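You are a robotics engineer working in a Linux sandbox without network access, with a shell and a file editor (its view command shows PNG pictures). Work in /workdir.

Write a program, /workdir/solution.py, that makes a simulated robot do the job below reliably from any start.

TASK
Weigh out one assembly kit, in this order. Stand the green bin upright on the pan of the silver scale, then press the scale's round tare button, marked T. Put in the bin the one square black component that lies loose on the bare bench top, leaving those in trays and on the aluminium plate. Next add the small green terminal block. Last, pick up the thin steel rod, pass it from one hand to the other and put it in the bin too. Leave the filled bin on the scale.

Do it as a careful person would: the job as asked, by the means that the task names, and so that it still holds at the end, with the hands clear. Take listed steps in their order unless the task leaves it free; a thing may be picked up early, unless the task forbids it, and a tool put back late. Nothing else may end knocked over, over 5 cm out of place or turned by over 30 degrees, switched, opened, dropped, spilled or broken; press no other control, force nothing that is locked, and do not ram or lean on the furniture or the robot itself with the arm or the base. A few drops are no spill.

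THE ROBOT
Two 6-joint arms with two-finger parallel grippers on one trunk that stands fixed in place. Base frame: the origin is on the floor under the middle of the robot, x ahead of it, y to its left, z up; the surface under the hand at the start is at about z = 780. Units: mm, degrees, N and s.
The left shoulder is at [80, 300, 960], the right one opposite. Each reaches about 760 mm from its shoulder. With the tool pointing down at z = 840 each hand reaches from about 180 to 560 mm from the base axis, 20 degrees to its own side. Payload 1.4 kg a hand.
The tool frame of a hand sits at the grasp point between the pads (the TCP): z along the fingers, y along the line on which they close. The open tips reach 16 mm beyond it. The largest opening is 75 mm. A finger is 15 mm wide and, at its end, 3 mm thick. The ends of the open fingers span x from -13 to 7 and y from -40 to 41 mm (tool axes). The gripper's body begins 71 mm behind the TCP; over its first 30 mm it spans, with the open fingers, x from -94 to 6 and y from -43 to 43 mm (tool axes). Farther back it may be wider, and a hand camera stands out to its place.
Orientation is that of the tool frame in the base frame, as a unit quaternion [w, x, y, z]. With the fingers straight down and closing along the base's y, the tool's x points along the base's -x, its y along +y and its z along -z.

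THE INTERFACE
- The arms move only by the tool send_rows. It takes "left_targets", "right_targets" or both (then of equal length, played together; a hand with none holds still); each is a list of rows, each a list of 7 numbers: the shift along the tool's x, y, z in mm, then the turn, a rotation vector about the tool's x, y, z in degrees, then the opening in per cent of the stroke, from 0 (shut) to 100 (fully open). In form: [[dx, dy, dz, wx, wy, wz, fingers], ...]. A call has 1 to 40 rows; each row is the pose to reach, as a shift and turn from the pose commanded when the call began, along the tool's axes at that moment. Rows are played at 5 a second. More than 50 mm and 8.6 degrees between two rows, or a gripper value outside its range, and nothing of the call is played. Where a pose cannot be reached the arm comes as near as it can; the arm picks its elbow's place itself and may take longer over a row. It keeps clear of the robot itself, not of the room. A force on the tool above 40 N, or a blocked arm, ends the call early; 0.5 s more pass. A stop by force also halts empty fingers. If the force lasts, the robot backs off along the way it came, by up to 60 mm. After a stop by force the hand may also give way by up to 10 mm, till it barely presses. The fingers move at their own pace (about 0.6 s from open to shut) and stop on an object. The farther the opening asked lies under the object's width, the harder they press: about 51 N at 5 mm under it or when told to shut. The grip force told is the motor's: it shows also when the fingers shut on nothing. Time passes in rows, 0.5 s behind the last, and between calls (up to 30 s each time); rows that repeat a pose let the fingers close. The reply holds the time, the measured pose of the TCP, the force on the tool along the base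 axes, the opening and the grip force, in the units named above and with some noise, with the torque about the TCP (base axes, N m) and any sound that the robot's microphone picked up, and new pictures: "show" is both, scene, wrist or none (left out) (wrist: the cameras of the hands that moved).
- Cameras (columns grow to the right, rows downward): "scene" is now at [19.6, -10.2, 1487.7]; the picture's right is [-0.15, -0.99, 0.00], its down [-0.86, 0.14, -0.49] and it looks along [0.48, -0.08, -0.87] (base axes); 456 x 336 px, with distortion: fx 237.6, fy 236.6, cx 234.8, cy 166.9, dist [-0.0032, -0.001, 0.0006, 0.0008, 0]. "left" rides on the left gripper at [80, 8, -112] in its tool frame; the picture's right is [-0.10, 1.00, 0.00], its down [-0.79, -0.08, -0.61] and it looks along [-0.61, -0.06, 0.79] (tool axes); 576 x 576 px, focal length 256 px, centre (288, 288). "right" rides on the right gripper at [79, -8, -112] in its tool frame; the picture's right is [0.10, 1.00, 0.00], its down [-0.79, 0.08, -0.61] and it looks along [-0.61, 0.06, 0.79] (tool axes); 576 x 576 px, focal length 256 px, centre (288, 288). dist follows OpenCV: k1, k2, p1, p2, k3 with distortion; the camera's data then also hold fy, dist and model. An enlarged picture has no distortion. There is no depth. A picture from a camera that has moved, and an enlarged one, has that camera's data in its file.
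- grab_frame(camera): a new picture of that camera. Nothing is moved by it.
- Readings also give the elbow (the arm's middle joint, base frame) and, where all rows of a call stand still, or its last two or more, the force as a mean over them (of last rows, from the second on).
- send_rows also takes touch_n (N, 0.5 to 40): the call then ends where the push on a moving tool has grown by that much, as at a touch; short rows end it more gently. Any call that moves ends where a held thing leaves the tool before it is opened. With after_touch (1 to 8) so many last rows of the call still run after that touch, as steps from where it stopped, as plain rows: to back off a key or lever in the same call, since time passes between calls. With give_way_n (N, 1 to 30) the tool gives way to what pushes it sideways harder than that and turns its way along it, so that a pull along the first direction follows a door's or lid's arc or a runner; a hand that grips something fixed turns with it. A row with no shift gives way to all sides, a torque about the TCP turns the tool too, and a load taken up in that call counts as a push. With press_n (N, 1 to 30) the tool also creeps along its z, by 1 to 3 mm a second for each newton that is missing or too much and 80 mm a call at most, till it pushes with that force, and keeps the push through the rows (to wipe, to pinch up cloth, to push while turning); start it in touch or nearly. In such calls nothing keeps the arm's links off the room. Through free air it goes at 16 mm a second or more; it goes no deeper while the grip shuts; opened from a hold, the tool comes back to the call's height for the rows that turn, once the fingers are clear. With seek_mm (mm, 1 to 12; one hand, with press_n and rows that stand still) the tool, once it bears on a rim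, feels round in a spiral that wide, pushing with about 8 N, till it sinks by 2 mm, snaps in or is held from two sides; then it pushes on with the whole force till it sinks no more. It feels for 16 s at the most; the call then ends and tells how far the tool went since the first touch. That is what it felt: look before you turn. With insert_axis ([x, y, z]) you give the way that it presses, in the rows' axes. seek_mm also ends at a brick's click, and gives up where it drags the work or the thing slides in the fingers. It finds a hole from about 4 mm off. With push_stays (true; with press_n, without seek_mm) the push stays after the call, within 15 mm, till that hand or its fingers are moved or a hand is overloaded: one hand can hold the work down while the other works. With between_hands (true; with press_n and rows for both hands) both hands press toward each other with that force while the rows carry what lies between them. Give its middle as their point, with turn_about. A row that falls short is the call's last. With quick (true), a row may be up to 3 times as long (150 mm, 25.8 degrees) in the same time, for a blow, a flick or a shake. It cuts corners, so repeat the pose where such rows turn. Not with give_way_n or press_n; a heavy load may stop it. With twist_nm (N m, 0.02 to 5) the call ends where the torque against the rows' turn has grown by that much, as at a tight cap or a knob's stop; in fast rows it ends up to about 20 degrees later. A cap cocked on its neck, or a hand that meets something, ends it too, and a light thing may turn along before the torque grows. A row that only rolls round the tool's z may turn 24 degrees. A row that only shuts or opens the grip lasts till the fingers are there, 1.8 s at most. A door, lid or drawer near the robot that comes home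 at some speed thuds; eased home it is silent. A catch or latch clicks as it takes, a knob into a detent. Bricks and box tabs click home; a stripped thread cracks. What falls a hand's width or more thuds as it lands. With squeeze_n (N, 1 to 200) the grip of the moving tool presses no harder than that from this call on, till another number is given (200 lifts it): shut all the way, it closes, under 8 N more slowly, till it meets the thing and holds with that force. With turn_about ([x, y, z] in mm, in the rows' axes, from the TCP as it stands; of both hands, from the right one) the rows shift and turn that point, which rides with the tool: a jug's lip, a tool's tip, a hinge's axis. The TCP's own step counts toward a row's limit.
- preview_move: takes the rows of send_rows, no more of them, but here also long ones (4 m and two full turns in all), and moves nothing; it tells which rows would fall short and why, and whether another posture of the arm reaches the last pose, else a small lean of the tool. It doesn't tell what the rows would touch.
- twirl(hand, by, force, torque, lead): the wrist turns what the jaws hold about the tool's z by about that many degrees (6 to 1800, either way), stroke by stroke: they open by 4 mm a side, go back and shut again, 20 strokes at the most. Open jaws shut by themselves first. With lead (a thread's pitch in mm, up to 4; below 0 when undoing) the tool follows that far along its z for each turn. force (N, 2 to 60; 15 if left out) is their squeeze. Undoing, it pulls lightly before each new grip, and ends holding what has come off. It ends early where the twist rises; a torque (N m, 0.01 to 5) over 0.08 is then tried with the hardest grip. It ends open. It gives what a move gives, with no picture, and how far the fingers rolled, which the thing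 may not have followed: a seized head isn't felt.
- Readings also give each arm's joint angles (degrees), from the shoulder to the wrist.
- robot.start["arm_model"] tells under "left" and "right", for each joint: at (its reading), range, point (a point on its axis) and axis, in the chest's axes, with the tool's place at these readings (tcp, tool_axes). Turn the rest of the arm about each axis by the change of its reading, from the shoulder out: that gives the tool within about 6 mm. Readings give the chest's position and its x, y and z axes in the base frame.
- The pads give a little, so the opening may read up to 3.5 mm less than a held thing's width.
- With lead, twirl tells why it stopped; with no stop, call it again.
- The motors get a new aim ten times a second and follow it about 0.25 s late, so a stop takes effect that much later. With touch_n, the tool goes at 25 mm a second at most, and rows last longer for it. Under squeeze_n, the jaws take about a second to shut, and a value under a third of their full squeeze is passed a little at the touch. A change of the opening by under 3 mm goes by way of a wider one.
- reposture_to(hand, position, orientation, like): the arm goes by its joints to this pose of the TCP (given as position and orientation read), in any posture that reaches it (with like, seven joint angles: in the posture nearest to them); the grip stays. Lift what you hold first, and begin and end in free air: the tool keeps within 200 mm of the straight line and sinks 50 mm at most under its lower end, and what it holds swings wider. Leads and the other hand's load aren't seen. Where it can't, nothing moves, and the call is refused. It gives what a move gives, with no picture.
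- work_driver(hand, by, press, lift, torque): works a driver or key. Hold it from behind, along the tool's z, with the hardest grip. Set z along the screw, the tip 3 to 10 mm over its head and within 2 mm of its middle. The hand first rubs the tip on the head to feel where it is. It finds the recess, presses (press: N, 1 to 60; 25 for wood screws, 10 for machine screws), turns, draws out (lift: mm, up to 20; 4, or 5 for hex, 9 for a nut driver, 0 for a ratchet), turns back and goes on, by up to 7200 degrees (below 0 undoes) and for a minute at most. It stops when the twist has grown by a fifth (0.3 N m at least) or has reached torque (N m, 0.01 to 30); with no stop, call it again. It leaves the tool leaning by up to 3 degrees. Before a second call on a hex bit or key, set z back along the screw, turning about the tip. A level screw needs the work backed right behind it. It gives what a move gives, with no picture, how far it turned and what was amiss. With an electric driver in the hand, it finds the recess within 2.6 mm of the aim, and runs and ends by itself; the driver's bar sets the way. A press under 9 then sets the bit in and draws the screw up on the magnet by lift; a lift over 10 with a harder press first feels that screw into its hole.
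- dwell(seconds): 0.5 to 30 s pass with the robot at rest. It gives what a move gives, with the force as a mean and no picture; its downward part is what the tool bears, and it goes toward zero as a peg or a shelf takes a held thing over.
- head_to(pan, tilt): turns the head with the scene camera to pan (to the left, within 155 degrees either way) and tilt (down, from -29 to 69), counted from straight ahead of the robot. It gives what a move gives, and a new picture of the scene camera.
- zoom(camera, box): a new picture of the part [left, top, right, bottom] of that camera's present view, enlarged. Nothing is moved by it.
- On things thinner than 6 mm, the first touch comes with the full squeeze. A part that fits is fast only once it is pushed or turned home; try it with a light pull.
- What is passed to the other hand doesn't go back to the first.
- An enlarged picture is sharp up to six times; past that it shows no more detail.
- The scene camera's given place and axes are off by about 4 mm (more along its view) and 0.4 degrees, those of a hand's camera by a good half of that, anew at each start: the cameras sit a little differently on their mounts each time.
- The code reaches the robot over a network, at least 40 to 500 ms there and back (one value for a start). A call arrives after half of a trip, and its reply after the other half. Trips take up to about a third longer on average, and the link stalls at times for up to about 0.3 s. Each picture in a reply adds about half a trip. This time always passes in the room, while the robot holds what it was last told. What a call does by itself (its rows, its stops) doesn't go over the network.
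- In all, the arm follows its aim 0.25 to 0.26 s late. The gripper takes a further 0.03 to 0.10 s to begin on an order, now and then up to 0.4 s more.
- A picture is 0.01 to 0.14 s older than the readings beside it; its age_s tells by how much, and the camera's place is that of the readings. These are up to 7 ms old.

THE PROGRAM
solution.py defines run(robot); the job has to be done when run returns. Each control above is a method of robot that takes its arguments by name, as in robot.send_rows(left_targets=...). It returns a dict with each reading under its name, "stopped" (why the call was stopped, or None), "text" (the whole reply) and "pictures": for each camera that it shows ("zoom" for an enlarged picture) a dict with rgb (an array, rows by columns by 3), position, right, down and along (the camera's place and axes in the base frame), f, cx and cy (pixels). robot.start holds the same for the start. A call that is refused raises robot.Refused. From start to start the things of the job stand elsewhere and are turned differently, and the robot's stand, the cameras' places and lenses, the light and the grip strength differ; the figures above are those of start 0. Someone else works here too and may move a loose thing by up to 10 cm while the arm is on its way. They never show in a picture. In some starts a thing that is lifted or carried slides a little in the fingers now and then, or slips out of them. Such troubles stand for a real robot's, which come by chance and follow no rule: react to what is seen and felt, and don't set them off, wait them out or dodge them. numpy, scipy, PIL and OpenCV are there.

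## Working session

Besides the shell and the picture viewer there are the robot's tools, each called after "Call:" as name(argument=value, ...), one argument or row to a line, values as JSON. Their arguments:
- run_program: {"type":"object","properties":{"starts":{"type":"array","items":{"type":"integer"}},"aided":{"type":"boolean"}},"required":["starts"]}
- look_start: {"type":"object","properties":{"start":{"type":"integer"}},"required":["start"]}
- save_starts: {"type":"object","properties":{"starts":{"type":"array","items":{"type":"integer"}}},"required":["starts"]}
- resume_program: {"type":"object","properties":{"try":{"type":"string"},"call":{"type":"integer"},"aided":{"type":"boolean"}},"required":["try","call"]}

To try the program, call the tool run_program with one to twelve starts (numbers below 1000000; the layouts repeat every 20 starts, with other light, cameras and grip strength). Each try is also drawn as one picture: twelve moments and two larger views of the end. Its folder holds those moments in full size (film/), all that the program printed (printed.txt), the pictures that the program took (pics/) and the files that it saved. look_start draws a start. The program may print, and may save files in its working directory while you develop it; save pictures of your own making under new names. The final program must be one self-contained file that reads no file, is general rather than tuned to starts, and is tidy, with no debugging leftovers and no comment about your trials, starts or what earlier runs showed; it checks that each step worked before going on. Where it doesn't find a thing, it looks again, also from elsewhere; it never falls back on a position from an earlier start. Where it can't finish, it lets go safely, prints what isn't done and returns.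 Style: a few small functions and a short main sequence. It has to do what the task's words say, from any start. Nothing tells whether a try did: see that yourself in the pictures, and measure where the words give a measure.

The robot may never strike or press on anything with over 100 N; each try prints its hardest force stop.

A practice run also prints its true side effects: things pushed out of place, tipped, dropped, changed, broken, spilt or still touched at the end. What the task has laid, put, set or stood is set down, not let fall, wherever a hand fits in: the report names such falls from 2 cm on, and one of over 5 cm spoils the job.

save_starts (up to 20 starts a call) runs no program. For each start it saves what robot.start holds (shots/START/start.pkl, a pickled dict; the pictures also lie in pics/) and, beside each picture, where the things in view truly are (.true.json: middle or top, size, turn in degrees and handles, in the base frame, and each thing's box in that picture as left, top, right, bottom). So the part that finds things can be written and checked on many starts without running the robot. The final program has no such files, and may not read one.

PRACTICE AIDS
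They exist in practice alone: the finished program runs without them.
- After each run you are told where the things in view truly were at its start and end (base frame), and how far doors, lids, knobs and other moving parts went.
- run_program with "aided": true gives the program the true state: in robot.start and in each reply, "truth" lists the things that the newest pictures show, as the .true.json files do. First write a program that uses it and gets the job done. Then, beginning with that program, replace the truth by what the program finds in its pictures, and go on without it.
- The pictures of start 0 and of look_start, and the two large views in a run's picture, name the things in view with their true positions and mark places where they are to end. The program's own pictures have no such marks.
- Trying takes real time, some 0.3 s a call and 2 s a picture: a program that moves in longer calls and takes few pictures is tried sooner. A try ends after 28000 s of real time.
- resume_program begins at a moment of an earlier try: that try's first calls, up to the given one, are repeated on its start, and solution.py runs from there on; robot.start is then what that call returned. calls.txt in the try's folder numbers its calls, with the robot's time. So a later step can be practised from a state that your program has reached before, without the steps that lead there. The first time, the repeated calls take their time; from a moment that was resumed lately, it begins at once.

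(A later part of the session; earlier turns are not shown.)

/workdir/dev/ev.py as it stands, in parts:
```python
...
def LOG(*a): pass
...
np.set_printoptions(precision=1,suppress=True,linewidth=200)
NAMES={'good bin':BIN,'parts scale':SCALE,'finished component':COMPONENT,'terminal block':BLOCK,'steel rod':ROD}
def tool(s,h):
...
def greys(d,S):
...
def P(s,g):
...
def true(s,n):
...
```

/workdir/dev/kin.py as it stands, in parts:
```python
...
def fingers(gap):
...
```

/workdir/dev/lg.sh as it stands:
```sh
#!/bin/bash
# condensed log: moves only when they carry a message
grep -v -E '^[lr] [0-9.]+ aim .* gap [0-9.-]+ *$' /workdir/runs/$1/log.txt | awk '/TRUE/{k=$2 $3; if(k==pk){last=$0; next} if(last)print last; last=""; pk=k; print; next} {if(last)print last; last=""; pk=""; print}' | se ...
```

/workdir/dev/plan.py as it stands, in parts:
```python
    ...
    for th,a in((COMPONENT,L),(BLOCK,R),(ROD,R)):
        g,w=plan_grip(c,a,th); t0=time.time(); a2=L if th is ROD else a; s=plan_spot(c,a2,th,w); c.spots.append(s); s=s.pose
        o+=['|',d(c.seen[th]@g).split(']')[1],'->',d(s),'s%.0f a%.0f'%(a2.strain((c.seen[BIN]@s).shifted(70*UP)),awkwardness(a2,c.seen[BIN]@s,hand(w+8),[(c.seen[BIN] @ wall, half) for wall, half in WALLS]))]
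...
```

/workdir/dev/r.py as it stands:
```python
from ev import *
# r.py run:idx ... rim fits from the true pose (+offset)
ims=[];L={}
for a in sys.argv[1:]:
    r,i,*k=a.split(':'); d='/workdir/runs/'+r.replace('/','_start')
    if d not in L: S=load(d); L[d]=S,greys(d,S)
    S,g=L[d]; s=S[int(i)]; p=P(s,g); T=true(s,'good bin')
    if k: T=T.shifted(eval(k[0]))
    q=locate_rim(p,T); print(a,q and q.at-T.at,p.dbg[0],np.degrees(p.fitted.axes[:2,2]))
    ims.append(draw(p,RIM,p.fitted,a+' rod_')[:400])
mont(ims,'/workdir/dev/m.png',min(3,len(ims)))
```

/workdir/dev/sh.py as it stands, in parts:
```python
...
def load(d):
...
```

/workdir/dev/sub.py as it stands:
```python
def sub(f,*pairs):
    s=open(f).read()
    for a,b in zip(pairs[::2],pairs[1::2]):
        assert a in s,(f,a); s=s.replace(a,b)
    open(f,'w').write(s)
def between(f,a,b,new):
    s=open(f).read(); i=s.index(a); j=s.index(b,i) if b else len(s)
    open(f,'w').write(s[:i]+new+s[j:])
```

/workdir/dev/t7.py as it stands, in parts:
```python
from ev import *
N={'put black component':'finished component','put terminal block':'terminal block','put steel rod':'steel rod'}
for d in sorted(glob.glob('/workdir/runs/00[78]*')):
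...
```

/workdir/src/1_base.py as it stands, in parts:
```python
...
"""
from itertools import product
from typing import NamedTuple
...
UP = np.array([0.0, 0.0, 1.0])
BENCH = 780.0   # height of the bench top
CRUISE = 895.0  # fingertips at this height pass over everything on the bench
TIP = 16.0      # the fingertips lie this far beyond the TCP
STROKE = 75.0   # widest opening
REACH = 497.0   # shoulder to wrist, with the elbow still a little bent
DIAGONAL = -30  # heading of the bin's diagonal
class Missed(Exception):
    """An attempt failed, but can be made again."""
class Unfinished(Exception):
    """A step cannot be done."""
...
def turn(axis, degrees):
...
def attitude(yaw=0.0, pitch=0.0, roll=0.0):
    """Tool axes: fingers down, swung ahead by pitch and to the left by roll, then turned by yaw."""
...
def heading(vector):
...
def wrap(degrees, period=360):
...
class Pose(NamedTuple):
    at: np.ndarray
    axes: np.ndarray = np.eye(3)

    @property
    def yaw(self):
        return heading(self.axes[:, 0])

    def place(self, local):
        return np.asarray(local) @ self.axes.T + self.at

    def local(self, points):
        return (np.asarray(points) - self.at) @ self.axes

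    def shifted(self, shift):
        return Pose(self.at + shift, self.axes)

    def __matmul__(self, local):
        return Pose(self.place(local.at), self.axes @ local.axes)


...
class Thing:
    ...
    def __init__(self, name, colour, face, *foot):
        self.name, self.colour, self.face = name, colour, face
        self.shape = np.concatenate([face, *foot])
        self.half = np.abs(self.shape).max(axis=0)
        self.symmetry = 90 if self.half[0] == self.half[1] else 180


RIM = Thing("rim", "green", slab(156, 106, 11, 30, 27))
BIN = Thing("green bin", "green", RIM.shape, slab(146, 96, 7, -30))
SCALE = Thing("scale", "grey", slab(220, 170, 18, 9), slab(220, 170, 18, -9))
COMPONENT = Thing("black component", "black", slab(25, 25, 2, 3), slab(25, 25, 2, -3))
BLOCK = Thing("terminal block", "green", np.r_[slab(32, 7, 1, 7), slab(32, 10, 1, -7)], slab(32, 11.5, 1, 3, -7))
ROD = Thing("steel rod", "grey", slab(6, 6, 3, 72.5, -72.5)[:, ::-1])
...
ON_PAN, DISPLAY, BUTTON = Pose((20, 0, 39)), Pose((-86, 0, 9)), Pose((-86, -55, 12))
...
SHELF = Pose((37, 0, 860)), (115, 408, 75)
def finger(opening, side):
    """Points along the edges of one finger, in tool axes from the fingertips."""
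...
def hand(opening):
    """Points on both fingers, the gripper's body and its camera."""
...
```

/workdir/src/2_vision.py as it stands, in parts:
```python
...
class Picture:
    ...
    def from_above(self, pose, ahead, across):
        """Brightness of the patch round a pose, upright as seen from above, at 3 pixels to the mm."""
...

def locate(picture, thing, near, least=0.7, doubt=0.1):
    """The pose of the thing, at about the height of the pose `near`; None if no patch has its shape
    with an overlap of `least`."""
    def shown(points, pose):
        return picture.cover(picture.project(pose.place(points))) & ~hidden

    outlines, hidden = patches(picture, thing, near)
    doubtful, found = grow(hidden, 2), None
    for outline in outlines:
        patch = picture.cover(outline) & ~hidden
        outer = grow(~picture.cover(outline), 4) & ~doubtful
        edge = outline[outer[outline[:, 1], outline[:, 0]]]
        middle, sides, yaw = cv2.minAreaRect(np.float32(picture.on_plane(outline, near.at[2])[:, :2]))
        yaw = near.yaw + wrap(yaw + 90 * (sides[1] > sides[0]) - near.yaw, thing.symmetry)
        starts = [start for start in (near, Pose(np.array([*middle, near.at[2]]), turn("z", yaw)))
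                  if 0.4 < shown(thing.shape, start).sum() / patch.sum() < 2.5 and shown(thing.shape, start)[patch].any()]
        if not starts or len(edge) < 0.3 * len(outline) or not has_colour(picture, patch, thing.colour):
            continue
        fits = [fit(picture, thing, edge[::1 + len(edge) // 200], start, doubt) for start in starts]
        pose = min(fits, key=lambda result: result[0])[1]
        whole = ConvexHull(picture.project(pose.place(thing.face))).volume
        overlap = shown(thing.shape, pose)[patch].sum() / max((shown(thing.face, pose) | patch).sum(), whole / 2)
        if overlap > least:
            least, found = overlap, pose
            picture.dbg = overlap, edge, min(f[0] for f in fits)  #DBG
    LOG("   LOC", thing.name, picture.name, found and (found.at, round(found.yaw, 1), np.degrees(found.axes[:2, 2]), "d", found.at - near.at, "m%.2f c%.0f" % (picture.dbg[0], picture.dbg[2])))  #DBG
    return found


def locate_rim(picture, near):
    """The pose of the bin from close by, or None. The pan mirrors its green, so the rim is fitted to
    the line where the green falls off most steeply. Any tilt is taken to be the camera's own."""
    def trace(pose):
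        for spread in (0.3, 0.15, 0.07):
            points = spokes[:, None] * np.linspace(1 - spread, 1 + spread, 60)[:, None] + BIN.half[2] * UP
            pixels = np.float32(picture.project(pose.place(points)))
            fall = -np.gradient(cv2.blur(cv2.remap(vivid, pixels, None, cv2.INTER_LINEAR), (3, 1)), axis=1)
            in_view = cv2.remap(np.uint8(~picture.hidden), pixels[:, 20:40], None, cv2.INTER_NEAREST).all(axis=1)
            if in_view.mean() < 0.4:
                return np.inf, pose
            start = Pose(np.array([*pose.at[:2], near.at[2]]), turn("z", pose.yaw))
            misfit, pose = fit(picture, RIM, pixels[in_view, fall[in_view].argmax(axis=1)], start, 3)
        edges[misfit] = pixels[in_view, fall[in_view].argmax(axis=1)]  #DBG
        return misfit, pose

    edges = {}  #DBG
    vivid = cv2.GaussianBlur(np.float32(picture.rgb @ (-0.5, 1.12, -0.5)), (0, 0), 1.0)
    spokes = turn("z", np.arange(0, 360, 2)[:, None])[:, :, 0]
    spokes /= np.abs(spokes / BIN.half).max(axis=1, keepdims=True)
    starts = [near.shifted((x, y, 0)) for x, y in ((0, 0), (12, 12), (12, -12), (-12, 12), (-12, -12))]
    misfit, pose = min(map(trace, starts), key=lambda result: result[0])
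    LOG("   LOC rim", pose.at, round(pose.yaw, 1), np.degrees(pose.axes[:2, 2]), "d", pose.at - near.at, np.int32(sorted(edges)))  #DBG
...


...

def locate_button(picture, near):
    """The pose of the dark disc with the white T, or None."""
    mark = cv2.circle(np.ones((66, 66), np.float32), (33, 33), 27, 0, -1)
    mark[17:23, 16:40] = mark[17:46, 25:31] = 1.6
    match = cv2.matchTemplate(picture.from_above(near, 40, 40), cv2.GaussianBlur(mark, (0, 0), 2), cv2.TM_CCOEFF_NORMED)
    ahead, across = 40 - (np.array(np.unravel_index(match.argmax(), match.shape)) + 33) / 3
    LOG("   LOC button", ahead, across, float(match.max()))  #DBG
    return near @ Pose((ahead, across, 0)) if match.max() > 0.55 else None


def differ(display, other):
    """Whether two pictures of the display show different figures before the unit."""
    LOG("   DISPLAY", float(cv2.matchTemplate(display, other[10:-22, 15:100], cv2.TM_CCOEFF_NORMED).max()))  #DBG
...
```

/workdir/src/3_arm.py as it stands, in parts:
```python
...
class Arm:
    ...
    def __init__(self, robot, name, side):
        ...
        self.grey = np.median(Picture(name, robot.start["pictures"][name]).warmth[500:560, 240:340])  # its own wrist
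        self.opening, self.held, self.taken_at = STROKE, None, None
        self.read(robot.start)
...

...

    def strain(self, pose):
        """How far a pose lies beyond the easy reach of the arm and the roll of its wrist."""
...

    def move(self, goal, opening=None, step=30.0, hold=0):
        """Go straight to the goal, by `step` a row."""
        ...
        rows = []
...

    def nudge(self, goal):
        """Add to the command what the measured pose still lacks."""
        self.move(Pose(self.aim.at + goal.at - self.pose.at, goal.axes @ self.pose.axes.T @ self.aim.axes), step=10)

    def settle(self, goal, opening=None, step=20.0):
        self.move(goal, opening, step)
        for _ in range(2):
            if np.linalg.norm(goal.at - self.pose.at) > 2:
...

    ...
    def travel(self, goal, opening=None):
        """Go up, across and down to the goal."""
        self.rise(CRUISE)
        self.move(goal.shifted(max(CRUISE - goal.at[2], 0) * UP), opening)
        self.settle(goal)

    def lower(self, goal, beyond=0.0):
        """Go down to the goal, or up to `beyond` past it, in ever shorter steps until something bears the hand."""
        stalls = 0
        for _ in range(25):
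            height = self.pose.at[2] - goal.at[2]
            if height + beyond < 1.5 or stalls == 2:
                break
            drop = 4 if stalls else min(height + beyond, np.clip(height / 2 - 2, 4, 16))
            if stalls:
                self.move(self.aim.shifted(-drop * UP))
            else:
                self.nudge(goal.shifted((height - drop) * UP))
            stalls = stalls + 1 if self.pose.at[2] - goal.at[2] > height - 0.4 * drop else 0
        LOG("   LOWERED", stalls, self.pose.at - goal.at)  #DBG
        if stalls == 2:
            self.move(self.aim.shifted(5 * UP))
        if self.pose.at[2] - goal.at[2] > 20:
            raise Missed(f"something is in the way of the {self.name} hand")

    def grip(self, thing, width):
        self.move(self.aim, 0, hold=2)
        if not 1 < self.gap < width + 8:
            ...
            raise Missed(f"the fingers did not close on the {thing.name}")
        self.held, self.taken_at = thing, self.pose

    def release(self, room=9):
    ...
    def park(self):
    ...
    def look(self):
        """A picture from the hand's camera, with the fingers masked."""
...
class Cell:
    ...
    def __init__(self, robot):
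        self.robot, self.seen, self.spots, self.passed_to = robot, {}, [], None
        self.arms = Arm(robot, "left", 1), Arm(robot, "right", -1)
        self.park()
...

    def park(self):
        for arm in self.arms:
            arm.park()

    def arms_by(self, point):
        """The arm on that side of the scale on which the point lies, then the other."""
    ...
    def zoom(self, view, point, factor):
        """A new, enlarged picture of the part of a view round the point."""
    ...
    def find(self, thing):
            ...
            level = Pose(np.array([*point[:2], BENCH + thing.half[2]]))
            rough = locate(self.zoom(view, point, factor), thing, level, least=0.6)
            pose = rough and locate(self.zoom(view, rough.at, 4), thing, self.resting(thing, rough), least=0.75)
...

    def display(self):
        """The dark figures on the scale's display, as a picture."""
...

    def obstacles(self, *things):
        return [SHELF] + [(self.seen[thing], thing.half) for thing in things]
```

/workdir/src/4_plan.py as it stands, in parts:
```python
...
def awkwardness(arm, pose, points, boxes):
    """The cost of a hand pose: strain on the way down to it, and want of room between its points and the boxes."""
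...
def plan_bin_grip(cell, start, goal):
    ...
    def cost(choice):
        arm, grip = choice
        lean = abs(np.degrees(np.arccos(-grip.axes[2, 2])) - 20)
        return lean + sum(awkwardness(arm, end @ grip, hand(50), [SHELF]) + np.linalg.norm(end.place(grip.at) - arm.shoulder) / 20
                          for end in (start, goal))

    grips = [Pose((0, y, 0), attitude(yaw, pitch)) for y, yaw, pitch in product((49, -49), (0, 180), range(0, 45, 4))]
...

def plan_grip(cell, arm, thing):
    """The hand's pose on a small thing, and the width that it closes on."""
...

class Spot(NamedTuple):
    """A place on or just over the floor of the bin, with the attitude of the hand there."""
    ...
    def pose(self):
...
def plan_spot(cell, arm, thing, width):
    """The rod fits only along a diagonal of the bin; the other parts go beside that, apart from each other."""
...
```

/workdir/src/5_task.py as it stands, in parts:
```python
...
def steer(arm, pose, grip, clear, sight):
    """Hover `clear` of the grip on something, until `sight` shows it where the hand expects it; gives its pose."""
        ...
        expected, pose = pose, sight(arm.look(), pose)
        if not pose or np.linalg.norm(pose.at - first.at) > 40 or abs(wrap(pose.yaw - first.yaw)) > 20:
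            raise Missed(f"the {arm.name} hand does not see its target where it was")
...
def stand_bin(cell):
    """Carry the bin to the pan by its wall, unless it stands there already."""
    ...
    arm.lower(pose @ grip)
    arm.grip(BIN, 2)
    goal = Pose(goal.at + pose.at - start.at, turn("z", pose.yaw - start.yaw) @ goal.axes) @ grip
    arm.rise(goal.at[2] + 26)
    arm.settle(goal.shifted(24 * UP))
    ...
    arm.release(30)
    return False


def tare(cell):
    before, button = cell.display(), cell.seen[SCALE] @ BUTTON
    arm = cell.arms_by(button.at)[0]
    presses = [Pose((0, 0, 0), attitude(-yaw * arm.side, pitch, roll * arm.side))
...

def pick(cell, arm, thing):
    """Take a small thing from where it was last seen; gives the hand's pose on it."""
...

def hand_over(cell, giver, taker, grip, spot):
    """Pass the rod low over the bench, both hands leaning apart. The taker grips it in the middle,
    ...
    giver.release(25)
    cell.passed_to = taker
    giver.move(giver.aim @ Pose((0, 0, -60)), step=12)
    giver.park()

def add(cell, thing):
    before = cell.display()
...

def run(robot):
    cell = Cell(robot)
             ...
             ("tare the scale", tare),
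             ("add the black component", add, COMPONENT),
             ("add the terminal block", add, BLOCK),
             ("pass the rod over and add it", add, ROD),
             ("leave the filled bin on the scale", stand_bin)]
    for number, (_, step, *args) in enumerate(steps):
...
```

View /workdir/dev/m.png

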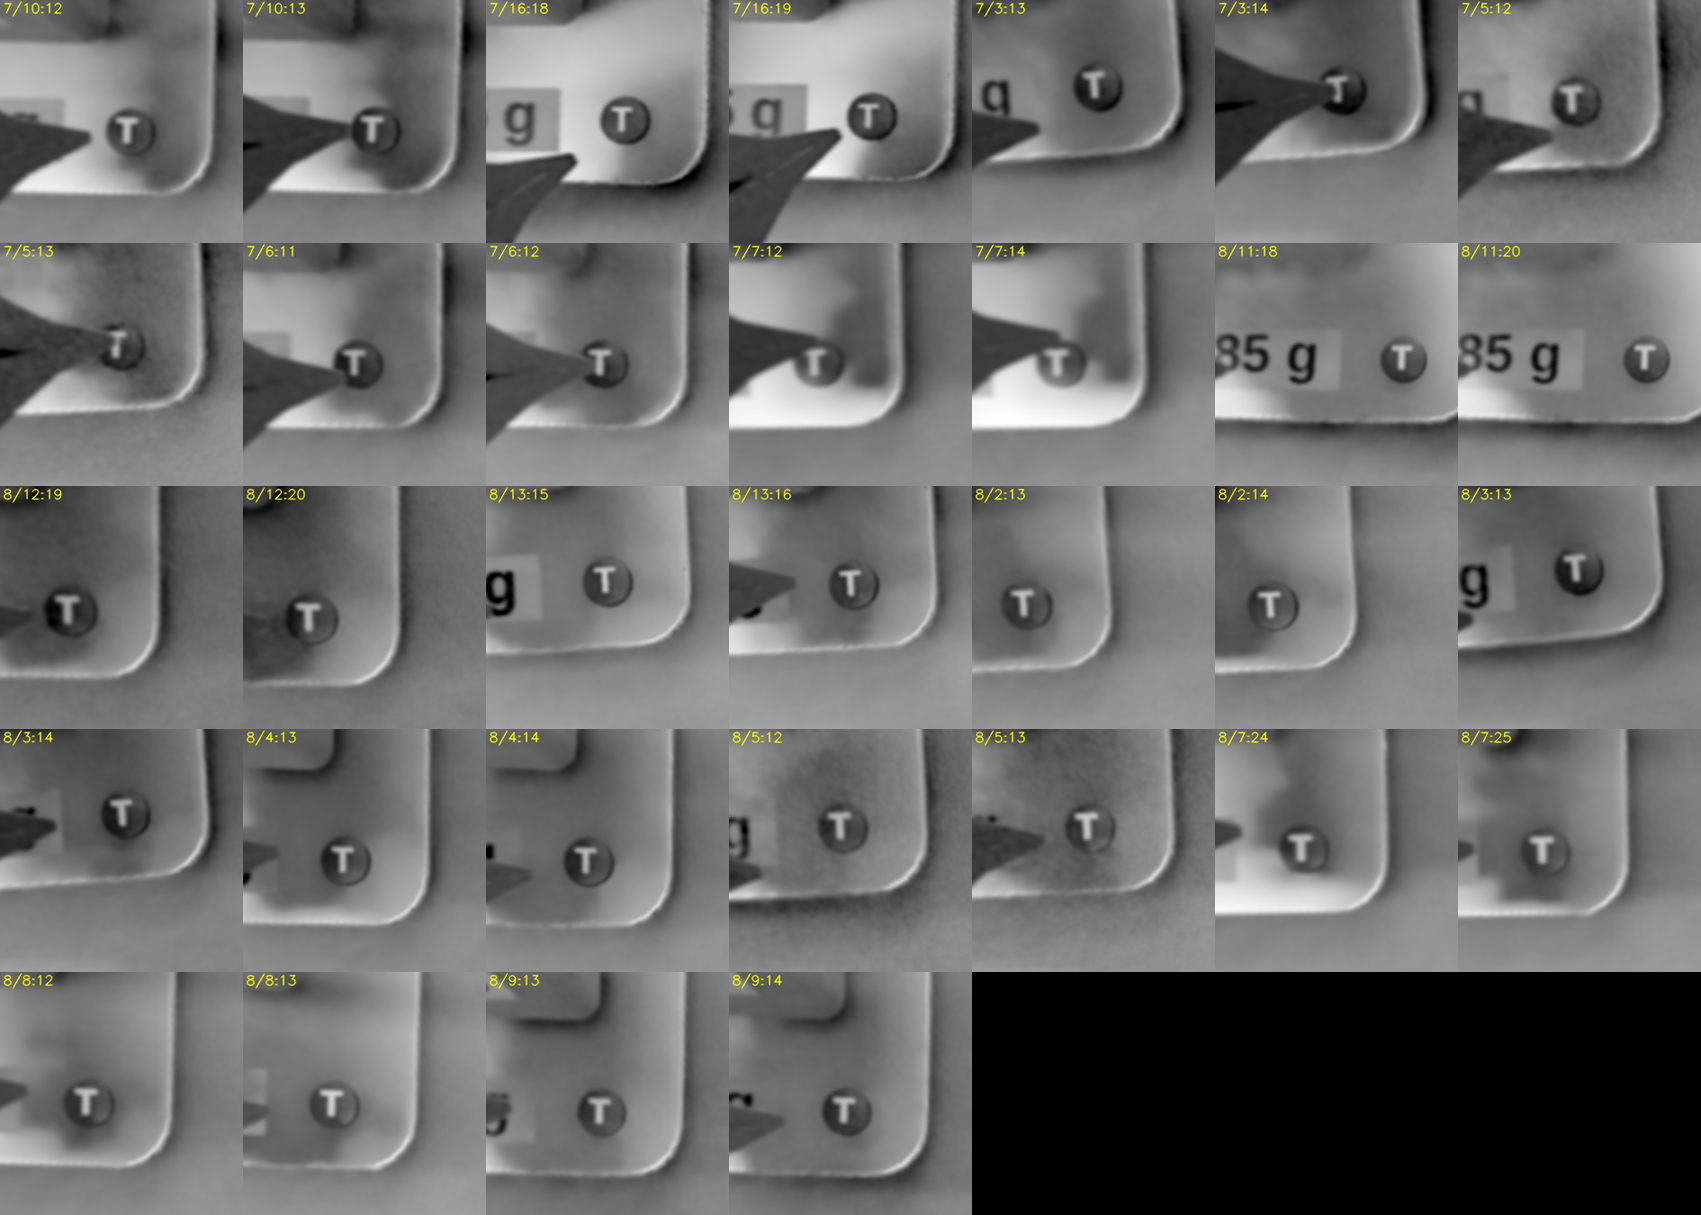

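```bash
cd /workdir/dev && cat > b2.py <<'E'
from b import *
def mark(bar=(17,23,16,40),stem=(17,46,25,31),w=1.6,r=27):
    m=cv2.circle(np.ones((66,66),np.float32),(33,33),r,0,-1); m[bar[0]:bar[1],bar[2]:bar[3]]=w; m[stem[0]:stem[1],stem[2]:stem[3]]=w; return cv2.GaussianBlur(m,(0,0),2)
I=[p.from_above(T,56,56) for s,p,T in C]
def test(name,f,m):
    R=[]
    for (s,p,T),im in zip(C,I):
        M=cv2.matchTemplate(f(im),f(m),cv2.TM_CCOEFF_NORMED); y,x=np.unravel_index(M.argmax(),M.shape); a=M.max(); M[max(y-24,0):y+24,max(x-24,0):x+24]=0
        R.append((a,M.max(),s['run'][:3]!='007'))
    R=np.array(R); n=R[R[:,2]>0]; print(name,'best',np.int32(100*np.sort(n[:,0])[:4]),'med %.2f'%np.median(n[:,0]),'second',np.int32(100*np.sort(R[:,1])[-3:]),'occl',np.int32(100*np.sort(R[R[:,2]==0,0])[:6]))
test('raw',lambda x:x,mark())
for s in(3,5,8):
    for w in(1.6,2.5,4): test('dog%d %s'%(s,w),lambda x:x-cv2.GaussianBlur(x,(0,0),s),mark(w=w))
test('tophat',lambda x:cv2.morphologyEx(x,cv2.MORPH_TOPHAT,np.ones((15,15))),mark())
f=lambda x:x-cv2.GaussianBlur(x,(0,0),5); A=[]
for (s,p,T),im in zip(C,I):
    if s['run'][:3]=='007': continue
    M=cv2.matchTemplate(f(im),f(mark(w=2.5)),cv2.TM_CCOEFF_NORMED); y,x=np.unravel_index(M.argmax(),M.shape); A.append(im[y:y+66,x:x+66])
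A=np.mean(A,0); A=(A-A.min())/np.ptp(A)
test('mean',f,A)
for r in range(0,66,2): print('%2d'%r,''.join(str(int(v*9.99)) for v in A[r]))
E
python3 b2.py
```

```text
raw best [44 54 55 57] med 0.69 second [58 58 58] occl [45 48 48 66 69 73]
dog3 1.6 best [71 72 72 79] med 0.83 second [34 37 38] occl [76 76 78 79 81 83]
dog3 2.5 best [76 77 77 82] med 0.86 second [37 38 40] occl [74 77 77 78 80 83]
dog3 4 best [78 79 80 82] med 0.87 second [39 39 41] occl [71 74 75 75 77 80]
dog5 1.6 best [73 75 75 79] med 0.83 second [39 40 44] occl [77 80 80 82 82 84]
dog5 2.5 best [81 81 81 85] med 0.88 second [41 41 45] occl [80 80 82 82 82 84]
dog5 4 best [84 84 84 85] med 0.90 second [41 41 44] occl [76 77 80 80 81 82]
dog8 1.6 best [71 72 73 75] med 0.81 second [45 45 48] occl [75 78 79 80 81 81]
dog8 2.5 best [80 81 82 84] med 0.88 second [43 43 44] occl [80 82 82 83 83 84]
dog8 4 best [85 85 86 87] med 0.91 second [42 42 42] occl [76 81 82 82 82 83]
tophat best [76 76 77 77] med 0.78 second [60 61 62] occl [69 74 75 77 78 79]
mean best [84 85 87 89] med 0.94 second [42 43 43] occl [80 81 82 84 84 86]
 0 333333333333333333333333333333333333333333344444444444444444555555
 2 333333333333333333333333333333333333333333334444444444444444555555
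 4 333333333333333333333333333333333333333333333444444444444444555555
 6 333333333333333333332222222222222222223333333344444444444444555555
 8 333333333333333322222222222222222222222223333333444444444444555555
10 333333333333322222111111111111222222222222333333334444444444455555
12 333333333322221111111111111111222222222222233333333344444444455555
14 333333332222111111122222222222333333333333333333333333444444445555
16 333333322111112233444444455555555555555443333333333333344444445555
18 333332221111112345677777788888888888877654333333332222333444445555
20 333322211000112456788889999999999998887654333333322222223344445555
22 333222110000011244566778899999988777666544332222222222222334444555
24 333221100000000112233456789999876544443333222222222222222233444455
26 332211000000000000011234678999865432222222222222222222211223344455
28 332211000000000000000124578999865322111222222222222222211123344455
30 332211000000000000000124578999865322111122222222222222211122344455
32 332211000000000000000124578999865322111112222222222222211122334445
34 332211000000000000000123578999875422111112222222222222111122334445
36 333211000000000000000123578999875422111111222222222222111122344455
38 333221100000000000000123578999875422111112222222222222111122344455
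40 333221100000000000000123578999875422111122222222222222111223344455
42 333322110000000000000123567888765322112222222222222222111223444555
44 333332211000000000000112356666654322222222222222222222112233444555
46 333333221100000000000111223344332222222222222222222221222334445555
48 333333322110000000000011111112211111122222222222222222223344455555
50 333333332221100000000001111111111111122222222222222222333444555555
52 333333333322211000000001111111111111122222222222222223344445555555
54 433333333333222111111111111111111111122222222222222334444455555555
56 444333333333332222111111111111111111111111122222333444444555555555
58 444443333333333333222222111111111111111222222333444444445555555555
60 444444433333333333333332222222222222222333333444444444555555555555
62 444444444333333333333333333333333333333344444444444555555555555556
64 444444444443333333333333333333333444444444444444455555555555555666
```

```bash
cd /workdir/dev && python3 - <<'E'
from sub import *
between('/workdir/src/2_vision.py','def locate_button','def differ','''def locate_button(picture, near):
    """The pose of the dark disc with the white T, or None."""
    mark = cv2.circle(np.ones((66, 66), np.float32), (33, 33), 27, 0, -1)
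    mark[17:23, 16:41] = mark[17:45, 25:32] = 4
    images = picture.from_above(near, 60, 60), cv2.GaussianBlur(mark, (0, 0), 2)
    match = cv2.matchTemplate(*[image - cv2.GaussianBlur(image, (0, 0), 8) for image in images], cv2.TM_CCOEFF_NORMED)
    ahead, across = 60 - (np.array(np.unravel_index(match.argmax(), match.shape)) + 33) / 3
    LOG("   LOC button", ahead, across, float(match.max()))  #DBG
    return near @ Pose((ahead, across, 0)) if match.max() > 0.62 else None


''')
sub('/workdir/src/2_vision.py','[near.shifted((x, y, 0)) for x, y in ((0, 0), (12, 12), (12, -12), (-12, 12), (-12, -12))]','[near.shifted(s) for s in STARTS]','Pose(np.array([*pose.at[:2], near.at[2]]), turn("z", pose.yaw))','Pose(np.array([*pose.at[:2], near.at[2] + SAG]), turn("z", pose.yaw))','start, 3)','start, DOUBT)')
E
cat > t9.py <<'E'
from ev import *
import ev
from multiprocessing import Pool
C=[]
N={'put black component':'finished component','put terminal block':'terminal block','put steel rod':'steel rod','bin':None}
for d in sorted(glob.glob('/workdir/runs/00[789]_*')):
    S=load(d); g=greys(d,S)
    for k,n in N.items():
        for s in [s for s in S if s['tag']==k and s['cam']!='scene'][-3 if k!='bin' else -2:]:
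            C.append((s,P(s,g),tool(s,s['cam']),true(s,'good bin'),n and true(s,n).at,n))
def one(a):
    i,cfg=a; ev.STARTS,ev.SAG,ev.DOUBT=cfg; s,p,t,T,h,n=C[i]; rs=np.random.RandomState(i); t0=time.process_time()
    r=locate_rim(p,T.shifted([*rs.uniform(-12,12,2),0])); e=np.full(3,np.nan)
    if r and n and n[0]!='s': e=r.local(t.place((0,0,{'f':-2.7,'t':-6}[n[0]])))-T.local(h)
    return [p.dbg[2],*e,time.process_time()-t0]
cfgs=[([(0,0,0),(12,12,0),(12,-12,0),(-12,12,0),(-12,-12,0)],0,3),
 (list(product((-18,0,18),(-18,0,18),[5])),5,3),(list(product((-18,0,18),(-18,0,18),[5])),3,5),(list(product((-22,0,22),(-22,0,22),[0])),0,5),(list(product((-24,-8,8,24),(-24,-8,8,24),[0])),0,5)]
import os; print(len(C),os.cpu_count())
with Pool(min(8,os.cpu_count())) as pool: R=np.array([pool.map(one,[(i,c) for i in range(len(C))]) for c in cfgs])
best=R[:,:,0].min(0)
for r in R: print('bad',[(C[i][0]['run'][2:].replace('_start','/')+':%d'%C[i][0]['i'],int(r[i,0]),int(best[i])) for i in np.flatnonzero(r[:,0]>best+15)],'cost',np.percentile(r[:,0],[50,90,100]),'mean',np.nanmean(r[:,1:4],0),'sd',np.nanstd(r[:,1:4],0),'t %.1f'%r[:,4].mean())
print([(C[i][0]['run'][2:].replace('_start','/')+':%d'%C[i][0]['i'],int(best[i]),R[-1,i,1:4]) for i in np.argsort(-best)[:12]])
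E
OMP_NUM_THREADS=1 OPENBLAS_NUM_THREADS=1 python3 t9.py
```

```text
100 2
bad [('7/7:6', 25, 8), ('8/2:53', 54, 21), ('8/2:55', 116, 41), ('8/8:48', 69, 21)] cost [ 12.1  36.4 116.5] mean [-0.4 -0.  -0.8] sd [2.5 2.4 3.4] t 0.4
bad [] cost [11.6 29.5 75.9] mean [-0.2  0.1 -0.9] sd [2.3 2.6 3.3] t 0.7
bad [] cost [10.6 28.3 74.1] mean [-0.2 -0.  -0.7] sd [2.4 2.3 3.7] t 0.7
bad [('7/7:6', 26, 8), ('8/7:69', 98, 74), ('8/8:49', 54, 11)] cost [11.  31.6 98.8] mean [-0.3  0.2 -0.8] sd [2.3 2.7 3.1] t 0.8
bad [] cost [10.4 27.8 86.6] mean [ 0.2  0.1 -0.9] sd [4.5 2.7 3.2] t 1.2
[('8/7:69', 74, array([nan, nan, nan])), ('7/10:44', 68, array([nan, nan, nan])), ('8/7:68', 61, array([nan, nan, nan])), ('7/16:50', 51, array([nan, nan, nan])), ('8/2:54', 42, array([27.4,  0.2, 10.9])), ('8/2:55', 41, array([2.7, 9.3, 7.7])), ('8/5:57', 33, array([nan, nan, nan])), ('8/13:54', 33, array([nan, nan, nan])), ('7/10:43', 31, array([nan, nan, nan])), ('8/7:18', 27, array([nan, nan, nan])), ('8/7:46', 26, array([ 0.4,  3.2, -2.9])), ('8/7:17', 25, array([nan, nan, nan]))]
```

```bash
cd /workdir/dev && python3 - <<'E'
from sub import *
sub('/workdir/src/2_vision.py','    starts = [near.shifted(s) for s in STARTS]\n','    near = near.shifted(4 * UP)  # the arm sags\n    starts = map(near.shifted, product((-18, 0, 18), (-18, 0, 18), [0]))\n','near.at[2] + SAG','near.at[2]','start, DOUBT)','start, 4)')
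E
python3 r.py 008/7:69 007/10:44 007/16:50 008/2:54 008/5:57 008/13:54 && echo ok; ./lg.sh 008_start5 150 | tail -32
```

```text
008/7:69 [-0.8 -2.8  8.9] [ 85  97 101 102 103 109 132 134 149] [1.4 5.3]
007/10:44 [4.8 2.2 6.8] [ 68  70  72  77  79  85  97 101 131] [-0.1  0.9]
007/16:50 [-1.5  0.8  6.2] [ 54  57  64  83  83  87 109 111 114] [-1.4  0.3]
008/2:54 [ 3.8 18.2  9.5] [ 43  63  73  91  92 102 108 120 122] [-0.1  6.8]
008/5:57 [ 0.1 -4.9  8.1] [33 34 34 34 35 35 86 87 90] [-1.1  2. ]
008/13:54 [0.4 1.5 1.3] [ 33  33  33  34  34  34 127 127 130] [ 1.4 -0.1]
ok
 #46 LOC steel rod scene [255. -271.9 783. ] 0.2 d [-0.2 -0.1 -0. ] m0.83 c5
 #47 LOC steel rod right [259.6 -274.9 783. ] 2.9 d [4.6 -3. 0. ] m0.96 c8
 #48 LOC steel rod right [259.9 -274.7 783. ] 2.9 d [0.2 0.2 0. ] m0.97 c9
 LOWERED 2 [0.1 0.1 -0.3]
 #49 LOC steel rod right [259.8 -274.4 783. ] 2.7 d [-0.1 0.4 0. ] m0.93 c12
 TRUE steel rod [260.0 -275.0 783.0] -90.0 4
 TRUE steel rod [303.0 -301.0 823.0] -92.0 45
 #50
 #51 LOC raised [298.9 -308.1 835.4] -1.2100781850494997 d [-1.1 -8.1 15.4]
 #52
 #53 LOC raised [299.7 -310.6 832.4] -0.9392522406332624 d [0.8 -2.5 -3.1]
 #54
 #55 LOC raised [298.6 -309.5 834.2] -1.0500481260884622 d [-1.1 1.1 1.8]
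 #56 SPOT Spotx=0 y=0 lift=0 yaw=-30 pitch=20 roll=0
 TRUE steel rod [303.0 -301.0 880.0] -92.0 47
 TRUE steel rod [387.0 -90.0 892.0] -129.0 79
 #57 LOC rim [394.8 -102.1 835.9] 0.2 [-1.2 2. ] d [8.7 -7.2 7.9] [36 37 37 105 117]
 TRUE steel rod [396.0 -100.0 899.0] -119.0 78
 #58 LOC rim [394.6 -102.3 833.5] 1.2 [-1. 0.5] d [0.4 -1.3 -2.4] [8 9 9 9 9]
 TRUE steel rod [395.0 -96.0 885.0] -127.0 79
 TRUE steel rod [396.0 -97.0 821.0] -127.0 79
 TRUE terminal block [419.0 -99.0 809.0] -89.0 1
 TRUE steel rod [397.0 -98.0 819.0] -123.0 79
 TRUE steel rod [399.0 -99.0 819.0] -120.0 79
 LOWERED 2 [3.9 -3.1 3.2]
 TRUE steel rod [398.0 -98.0 816.0] -95.0 74
 #59 DISPLAY 0.49
STEP stand_bin
 #60 LOC scale scene [364.5 -101.6 789. ] 0.3 d [0.1 -0.1 -0. ] m0.96 c5
 #61 LOC scale scene [364.4 -101.6 789. ] 0.5 [0.1 -0. ] d [-0.1 0.1 -0. ] m0.97 c10
 #62 LOC green bin scene [397.9 -99.7 810. ] -0.3 d [11.8 -4.8 0. ] m0.96 c24
 #63 LOC green bin scene [387.2 -96.8 828. ] -0.5 d [-10.7 2.8 0. ] m0.98 c20
```

View /workdir/dev/m.png

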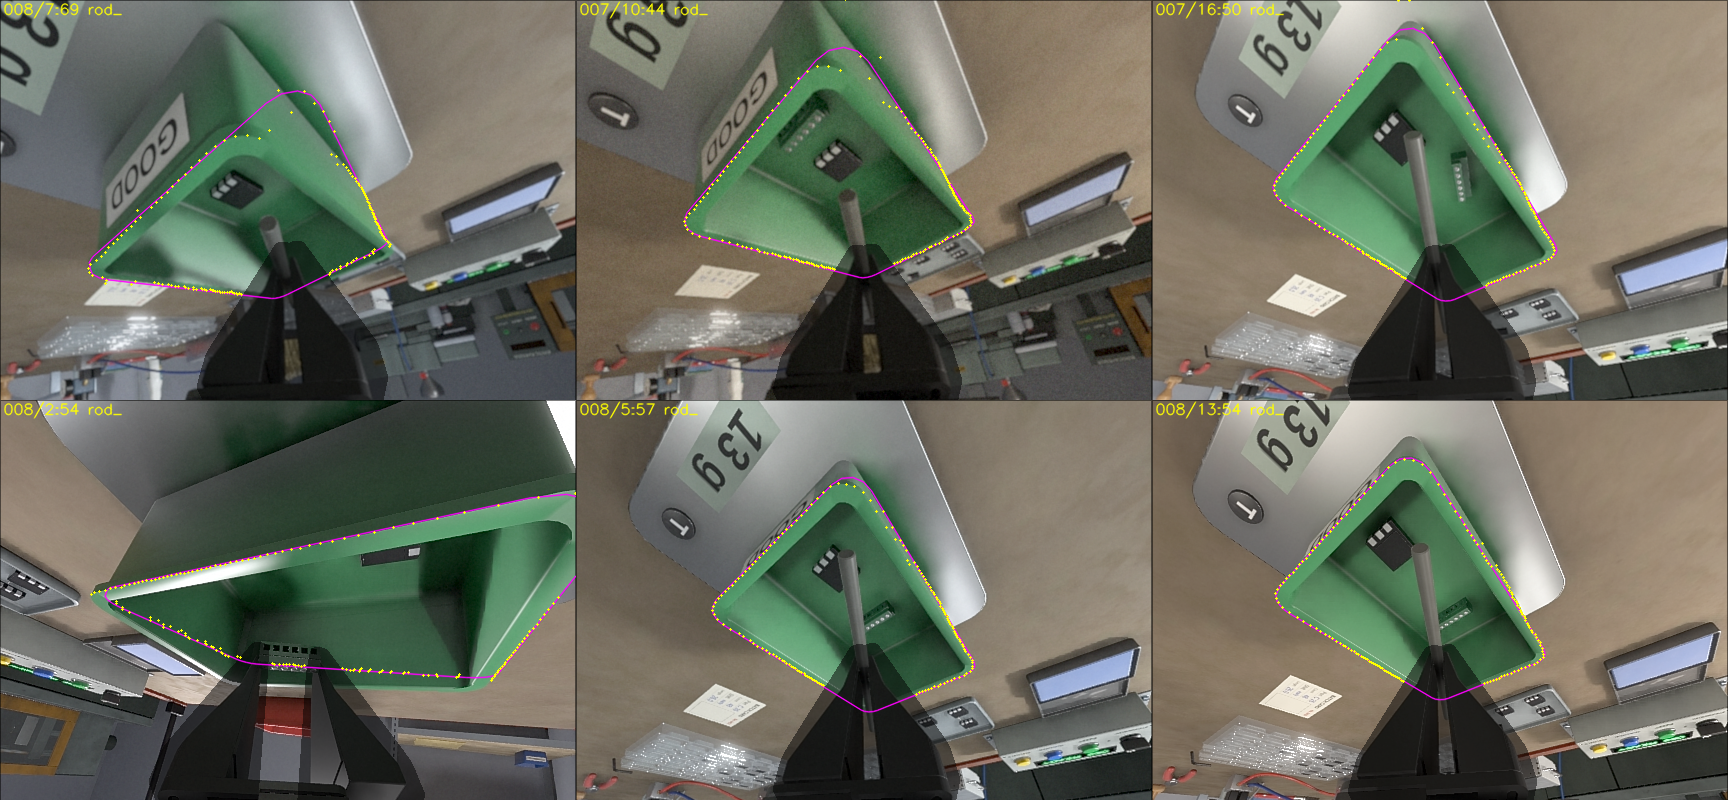

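```bash
cd /workdir/dev && python3 - <<'E'
from sub import *
B,V,A,P,T=['/workdir/src/'+n for n in('1_base.py','2_vision.py','3_arm.py','4_plan.py','5_task.py')]
sub(B,'CRUISE = 895.0','CRUISE = 900.0','REACH = 497.0   # shoulder to wrist, with the elbow still a little bent','REACH = 503.0   # shoulder to wrist; a straighter arm sways')
sub(V,'def locate(picture, thing, near, least=0.7, doubt=0.1):\n    """The pose of the thing, at about the height of the pose `near`; None if no patch has its shape\n    with an overlap of `least`."""',
 'def locate(picture, thing, near, least=0.7, within=60):\n    """The pose of the thing, at the height of the pose `near` and `within` of it; None if no patch has\n    its shape with an overlap of `least`."""',
 'start, doubt) for start in starts]','start, 0.1) for start in starts]',
 '        if overlap > least:','        if overlap > least and np.linalg.norm(pose.at - near.at) < within:')
between(A,'    def strain(self, pose):','    def move(self','''    def posture(self, pose):
        """For a pose of the hand: how far out the wrist is, the stretch of the arm and the roll of the wrist."""
        wrist = pose.place((-44, 0, -166 - TIP)) - self.shoulder
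        out = np.hypot(*wrist[:2])
        pitch = np.arctan2(pose.axes[:2, 2] @ wrist[:2] / out, -pose.axes[2, 2])
        stretch = np.hypot(out - 20 - 74 * np.sin(pitch), wrist[2] + 74 * np.cos(pitch))
        return out, stretch, abs(wrap(pose.yaw + 180 - heading(wrist)))

    def strain(self, pose):
        """How far a pose lies beyond the easy range of the arm."""
        out, stretch, roll = self.posture(pose)
        return max(150 - out, 0) + max(stretch + 10 - REACH, 0) + max(roll - 100, 0)

    def within_reach(self, pose):
        """The pose, drawn toward the shoulder by what it lies too far out."""
        inward = turn("z", heading(self.shoulder - pose.at))[:, 0]
        return pose.shifted(max(self.posture(pose)[1] - REACH, 0) * inward)

''')
sub(A,'''lacks."""
''','''lacks."""
        goal = self.within_reach(goal)
''','''step=20.0):
''','''step=20.0):
        goal = self.within_reach(goal)
''','self.move(goal.shifted(max(CRUISE - goal.at[2], 0) * UP), opening)','self.move(self.within_reach(goal.shifted(max(CRUISE - goal.at[2], 0) * UP)), opening)',
'self.held, self.taken_at = STROKE','self.held, self.put_back = STROKE','self.held, self.taken_at = thing','self.held, self.put_back = thing')
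between(A,'    def lower(self','    def grip(self','''    def lower(self, goal, beyond=0.0):
        """Go down to the goal, or up to `beyond` past it, in ever shorter steps until something bears the hand.
        Friction also stalls the arm, so it takes more stalls to stop it well above the goal."""
        stalls = 0
        for _ in range(30):
            height = self.pose.at[2] - goal.at[2]
            if height + beyond < 1.5 or stalls >= (2 if height < 12 else 4):
                break
            drop = 4 if stalls else min(height + beyond, np.clip(height / 2 - 2, 4, 16))
            if stalls:
                self.move(self.aim.shifted(-drop * UP))
            else:
                self.nudge(goal.shifted((height - drop) * UP))
            stalls = stalls + 1 if self.pose.at[2] - goal.at[2] > height - 0.4 * drop else 0
        LOG("   LOWERED", stalls, self.pose.at - goal.at)  #DBG
        if stalls:
            self.move(self.aim.shifted((4 * stalls - 3) * UP))
        if self.pose.at[2] - goal.at[2] > 22:
            raise Missed(f"something is in the way of the {self.name} hand")

''')
sub(A,'''        self.robot, self.seen, self.spots, self.passed_to = robot, {}, [], None
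''','''        self.robot, self.seen = robot, {}
        self.figures = None    # what the display last showed
        self.vacant = None     # where the bin stood on the bench
        self.spots = []        # where in the bin things were put
        self.passed_to = None  # the arm that took over the rod
''','level, least=0.6)','level, least=0.6, within=np.inf)')
between(A,'    def display(self):','    def obstacles','''    def display_changed(self):
        """Whether the scale shows other figures than at the last look."""
        self.robot.tag = "display"  #DBG
        pose, before = self.seen[SCALE] @ DISPLAY, self.figures
        light = self.zoom(self.view, pose.at, 5).from_above(pose, 14, 30)
        self.figures = cv2.morphologyEx(light, cv2.MORPH_BLACKHAT, np.ones((15, 15)))
        return before is not None and differ(before, self.figures)

''')
between(P,'def plan_grip','class Spot','''def plan_grip(cell, arm, thing, off_middle=0, pitches=range(-20, 40, 4)):
    """The hand's pose on a small thing, with the fingertips on the bench."""
    def cost(grip):
        pose, points = cell.seen[thing] @ grip, hand(thing.width(grip) + MARGIN)
        return awkwardness(arm, pose, points, cell.obstacles(SCALE, BIN)) + grip.lean + abs(wrap(pose.yaw + 180)) / 10

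    grips = [Pose(turn("z", yaw) @ (off_middle, 0, -thing.half[2]), attitude(yaw, pitch))
             for yaw, pitch in product((0, 90, 180, 270), pitches)]
    return min((grip for grip in grips if thing.width(grip) + MARGIN < STROKE), key=cost)


''')
sub(P,'''        lean = abs(np.degrees(np.arccos(-grip.axes[2, 2])) - 20)
        return lean + sum(awkwardness(arm, end @ grip, hand(50), [SHELF]) + np.linalg.norm(end.place(grip.at) - arm.shoulder) / 20
                          for end in (start, goal))
''','''        return abs(grip.lean - 20) + sum(awkwardness(arm, end, hand(50), [SHELF]) + np.linalg.norm(end.at - arm.shoulder) / 20
                                         for end in (start @ grip, goal @ grip))
''')
sub(B,'''    def place(self, local):''','''    @property
    def lean(self):
        """The angle by which the fingers stand off straight down."""
        return np.degrees(np.arctan2(np.hypot(*self.axes[:2, 2]), -self.axes[2, 2]))

    def place(self, local):''','''else 180
''','''else 180

    def width(self, grip):
        return np.ptp(self.shape @ grip.axes[:, 1])
''','REACH = 503','MARGIN = 28.0   # the fingers open by this much more than the width of a part\nREACH = 503')
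sub(T,'first.at) > 40','first.at) > 50')
sub(T,'''    arm.grip(BIN, 2)
''','''    arm.grip(BIN, 2)
    cell.vacant = cell.vacant or start
''','''    before, button = cell.display(), cell.seen[SCALE] @ BUTTON
''','''    """Press the button with shut fingers, unless the display has answered already."""
    if cell.display_changed():
        return True
    button = cell.seen[SCALE] @ BUTTON
''','''    arm.park()
    return differ(before, cell.display())
''','''    return False
''')
between(T,'def pick(','def hand_over','''def pick(cell, arm, thing, grip):
    """Take a small thing from where it was last seen. Touching the bench tells its true height, and
    with that the picture tells whether the thing lies between the fingers."""
    def sight(picture, near):
        return locate(picture, thing, near)

    cell.robot.tag = "pick " + thing.name  #DBG
    arm.travel((cell.seen[thing] @ grip).shifted(42 * UP), thing.width(grip) + MARGIN)
    pose = steer(arm, cell.seen[thing], grip, 34 * UP, sight)
    for allowed in (4, 6, 8):
        arm.lower(pose @ grip, beyond=20)
        bench = arm.pose.place(finger(0, 1))[:, 2].min()
        pose = sight(arm.look(), pose.shifted((bench + thing.half[2] - pose.at[2]) * UP))
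        off = np.linalg.norm((pose.place(grip.at) - arm.pose.at)[:2]) if pose else np.inf
        LOG("   OFF", off)  #DBG
        if off < allowed:
            return arm.grip(thing, thing.width(grip))
        if off > 25:
            break
        arm.move(arm.aim.shifted(24 * UP))
    raise Missed(f"the {thing.name} is not between the fingers")


def put(cell, arm, spot):
    """Set what the hand holds down in the bin."""
    cell.robot.tag = "put " + arm.held.name  #DBG
    LOG("   SPOT", spot)  #DBG
    arm.travel((cell.seen[BIN] @ spot.pose).shifted(96 * UP))
    pose = steer(arm, cell.seen[BIN], spot.pose, 82 * UP, locate_rim)
    arm.lower(pose @ spot.pose, beyond=0 if spot.lift else 14)
    arm.release(8)
    cell.spots.append(spot)


''')
sub(T,'''    cell.passed_to = taker
''','''    cell.passed_to, taker.put_back = taker, cell.vacant @ Pose(-BIN.half[2] * UP, attitude(0, spot.pitch))
''')
between(T,'def add(','def run(','''def add_part(cell, thing):
    arm = cell.arms_by(cell.find(thing).at)[0]
    pick(cell, arm, thing, plan_grip(cell, arm, thing))
    put(cell, arm, plan_spot(cell, arm, thing, arm.gap))


def add_rod(cell):
    """Once the rod has been passed, the same hand takes it up again wherever that can reach it."""
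    giver, taker = cell.arms_by(cell.find(ROD).at)
    taker = cell.passed_to or taker
    spot = plan_spot(cell, taker, ROD, 2 * ROD.half[1])
    grip = plan_grip(cell, taker, ROD, pitches=[spot.pitch])
    if taker is giver or cell.passed_to and not taker.strain(cell.seen[ROD] @ grip):
        pick(cell, taker, ROD, grip)
    else:
        grip = plan_grip(cell, giver, ROD, off_middle=42)
        pick(cell, giver, ROD, grip)
        hand_over(cell, giver, taker, grip, spot)
    put(cell, taker, spot)


def weigh_in(cell, add, *args):
    """Add something to the bin on the scale, unless the display shows its weight already."""
    if not stand_bin(cell):
        return False
    if cell.display_changed():
        return True
    add(cell, *args)
    return False


def clear_hands(cell):
    """Set down what a hand still holds, and park."""
    for arm in sorted(cell.arms, key=lambda arm: bool(arm.held)):
        if arm.held:
            with suppress(Missed):
                arm.travel(arm.put_back.shifted(30 * UP))
                arm.lower(arm.put_back, beyond=45)
            arm.release()
        arm.park()


def insist(step, cell, *args):
    """Repeat a step until it finds its work done."""
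    for _ in range(8):
        LOG("STEP", step.__name__, *[getattr(a, "name", None) or a.__name__ for a in args])  #DBG
        try:
            if step(cell, *args):
                return
        except (Missed, cell.robot.Refused) as why:
            LOG("MISSED", why)  #DBG
            print(f"Trying again: {why}.")
        finally:
            clear_hands(cell)
    raise Unfinished("no attempt was seen to work")


''')
sub(T,'add, COMPONENT','weigh_in, add_part, COMPONENT','add, BLOCK','weigh_in, add_part, BLOCK','''add, ROD),
             ("leave the filled bin on the scale", stand_bin)]''','weigh_in, add_rod)]')
sub(B,'from itertools','from contextlib import suppress\nfrom itertools')
E
sed -i 's/g,w=plan_grip(c,a,th);/g=plan_grip(c,a,th,42*(th is ROD)); w=th.width(g);/' plan.py; python3 plan.py | cut -c1-260; ./build.sh
```

```text
(388.0, -100.0) bin left [ 0 49  0] y-0 p20 r0 |  y-0 p-20 r0 -> [-36 -16 -24] y-0 p10 r-10 s0 a15 |  y-0 p0 r0 -> [ 24   0 -24] y-0 p15 r0 s0 a14 |  y-0 p0 r0 -> [  0   0 -24] y-30 p20 r0 s0 a9
(438.0, -50.0) bin left [ 0 49  0] y-0 p20 r0 |  y-0 p0 r0 -> [-36   0 -24] y-0 p15 r0 s0 a4 |  y-0 p0 r0 -> [ 24   0 -24] y-0 p15 r0 s0 a14 |  y-0 p0 r0 -> [  0   0 -24] y-30 p20 r0 s0 a9
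(438.0, 0.0) bin left [ 0 49  0] y-0 p20 r0 |  y-0 p0 r0 -> [-36   0 -24] y-0 p10 r0 s0 a3 |  y-0 p0 r0 -> [ 36   0 -24] y-0 p20 r0 s0 a21 |  y-0 p0 r0 -> [  0   0 -24] y-30 p15 r0 s0 a5
(488.0, -100.0) bin right [  0 -49   0] y-0 p24 r0 |  y-0 p0 r0 -> [-24 -16 -24] y-0 p30 r-10 s0 a36 |  y-0 p4 r0 -> [ 24   0 -24] y-0 p15 r0 s0 a14 |  y-0 p0 r0 -> [  0   0 -24] y-30 p35 r10 s0 a35
(488.0, 0.0) bin left [ 0 49  0] y-0 p20 r0 |  y-0 p0 r0 -> [-36   0 -24] y-0 p15 r0 s0 a4 |  y-0 p8 r0 -> [ 36   0 -17] y-0 p30 r0 s0 a16 |  y-0 p0 r0 -> [  0   0 -24] y-30 p20 r0 s0 a9
(488.0, 50.0) bin left [ 0 49  0] y-0 p20 r0 |  y-0 p0 r0 -> [-36   0 -24] y-0 p10 r0 s0 a3 |  y-0 p12 r0 -> [ 36   8 -17] y60 p35 r-10 s0 a19 |  y-0 p0 r0 -> [  0   0 -24] y-30 p15 r0 s0 a5
(538.0, -50.0) bin left [ 0 49  0] y-0 p36 r0 |  y-0 p0 r0 -> [-24 -16 -24] y-0 p30 r-10 s0 a35 |  y-0 p16 r0 -> [-36   0 -24] y-0 p20 r0 s0 a19 |  y-0 p0 r0 -> [  0   0 -24] y-30 p35 r10 s0 a35
(538.0, 0.0) bin left [ 0 49  0] y-0 p28 r0 |  y-0 p0 r0 -> [-36 -16 -24] y-0 p20 r-10 s0 a22 |  y-0 p20 r0 -> [ 36   8 -17] y60 p35 r-10 s0 a19 |  y-0 p0 r0 -> [  0   0 -24] y-30 p30 r10 s0 a17
(538.0, 50.0) bin left [ 0 49  0] y-0 p24 r0 |  y-0 p0 r0 -> [-36 -16 -24] y-0 p15 r-10 s0 a17 |  y-0 p24 r0 -> [ 24  16 -24] y60 p40 r-10 s0 a47 |  y-0 p0 r0 -> [  0   0 -24] y-30 p25 r10 s0 a14
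(538.0, 100.0) bin left [ 0 49  0] y-0 p20 r0 |  y-0 p0 r0 -> [-36   0 -24] y-0 p15 r0 s0 a4 |  y-0 p28 r0 -> [  0   8 -24] y-0 p45 r10 s0 a49 |  y-0 p4 r0 -> [  0   0 -24] y-30 p20 r0 s0 a9
794 solution.py
```

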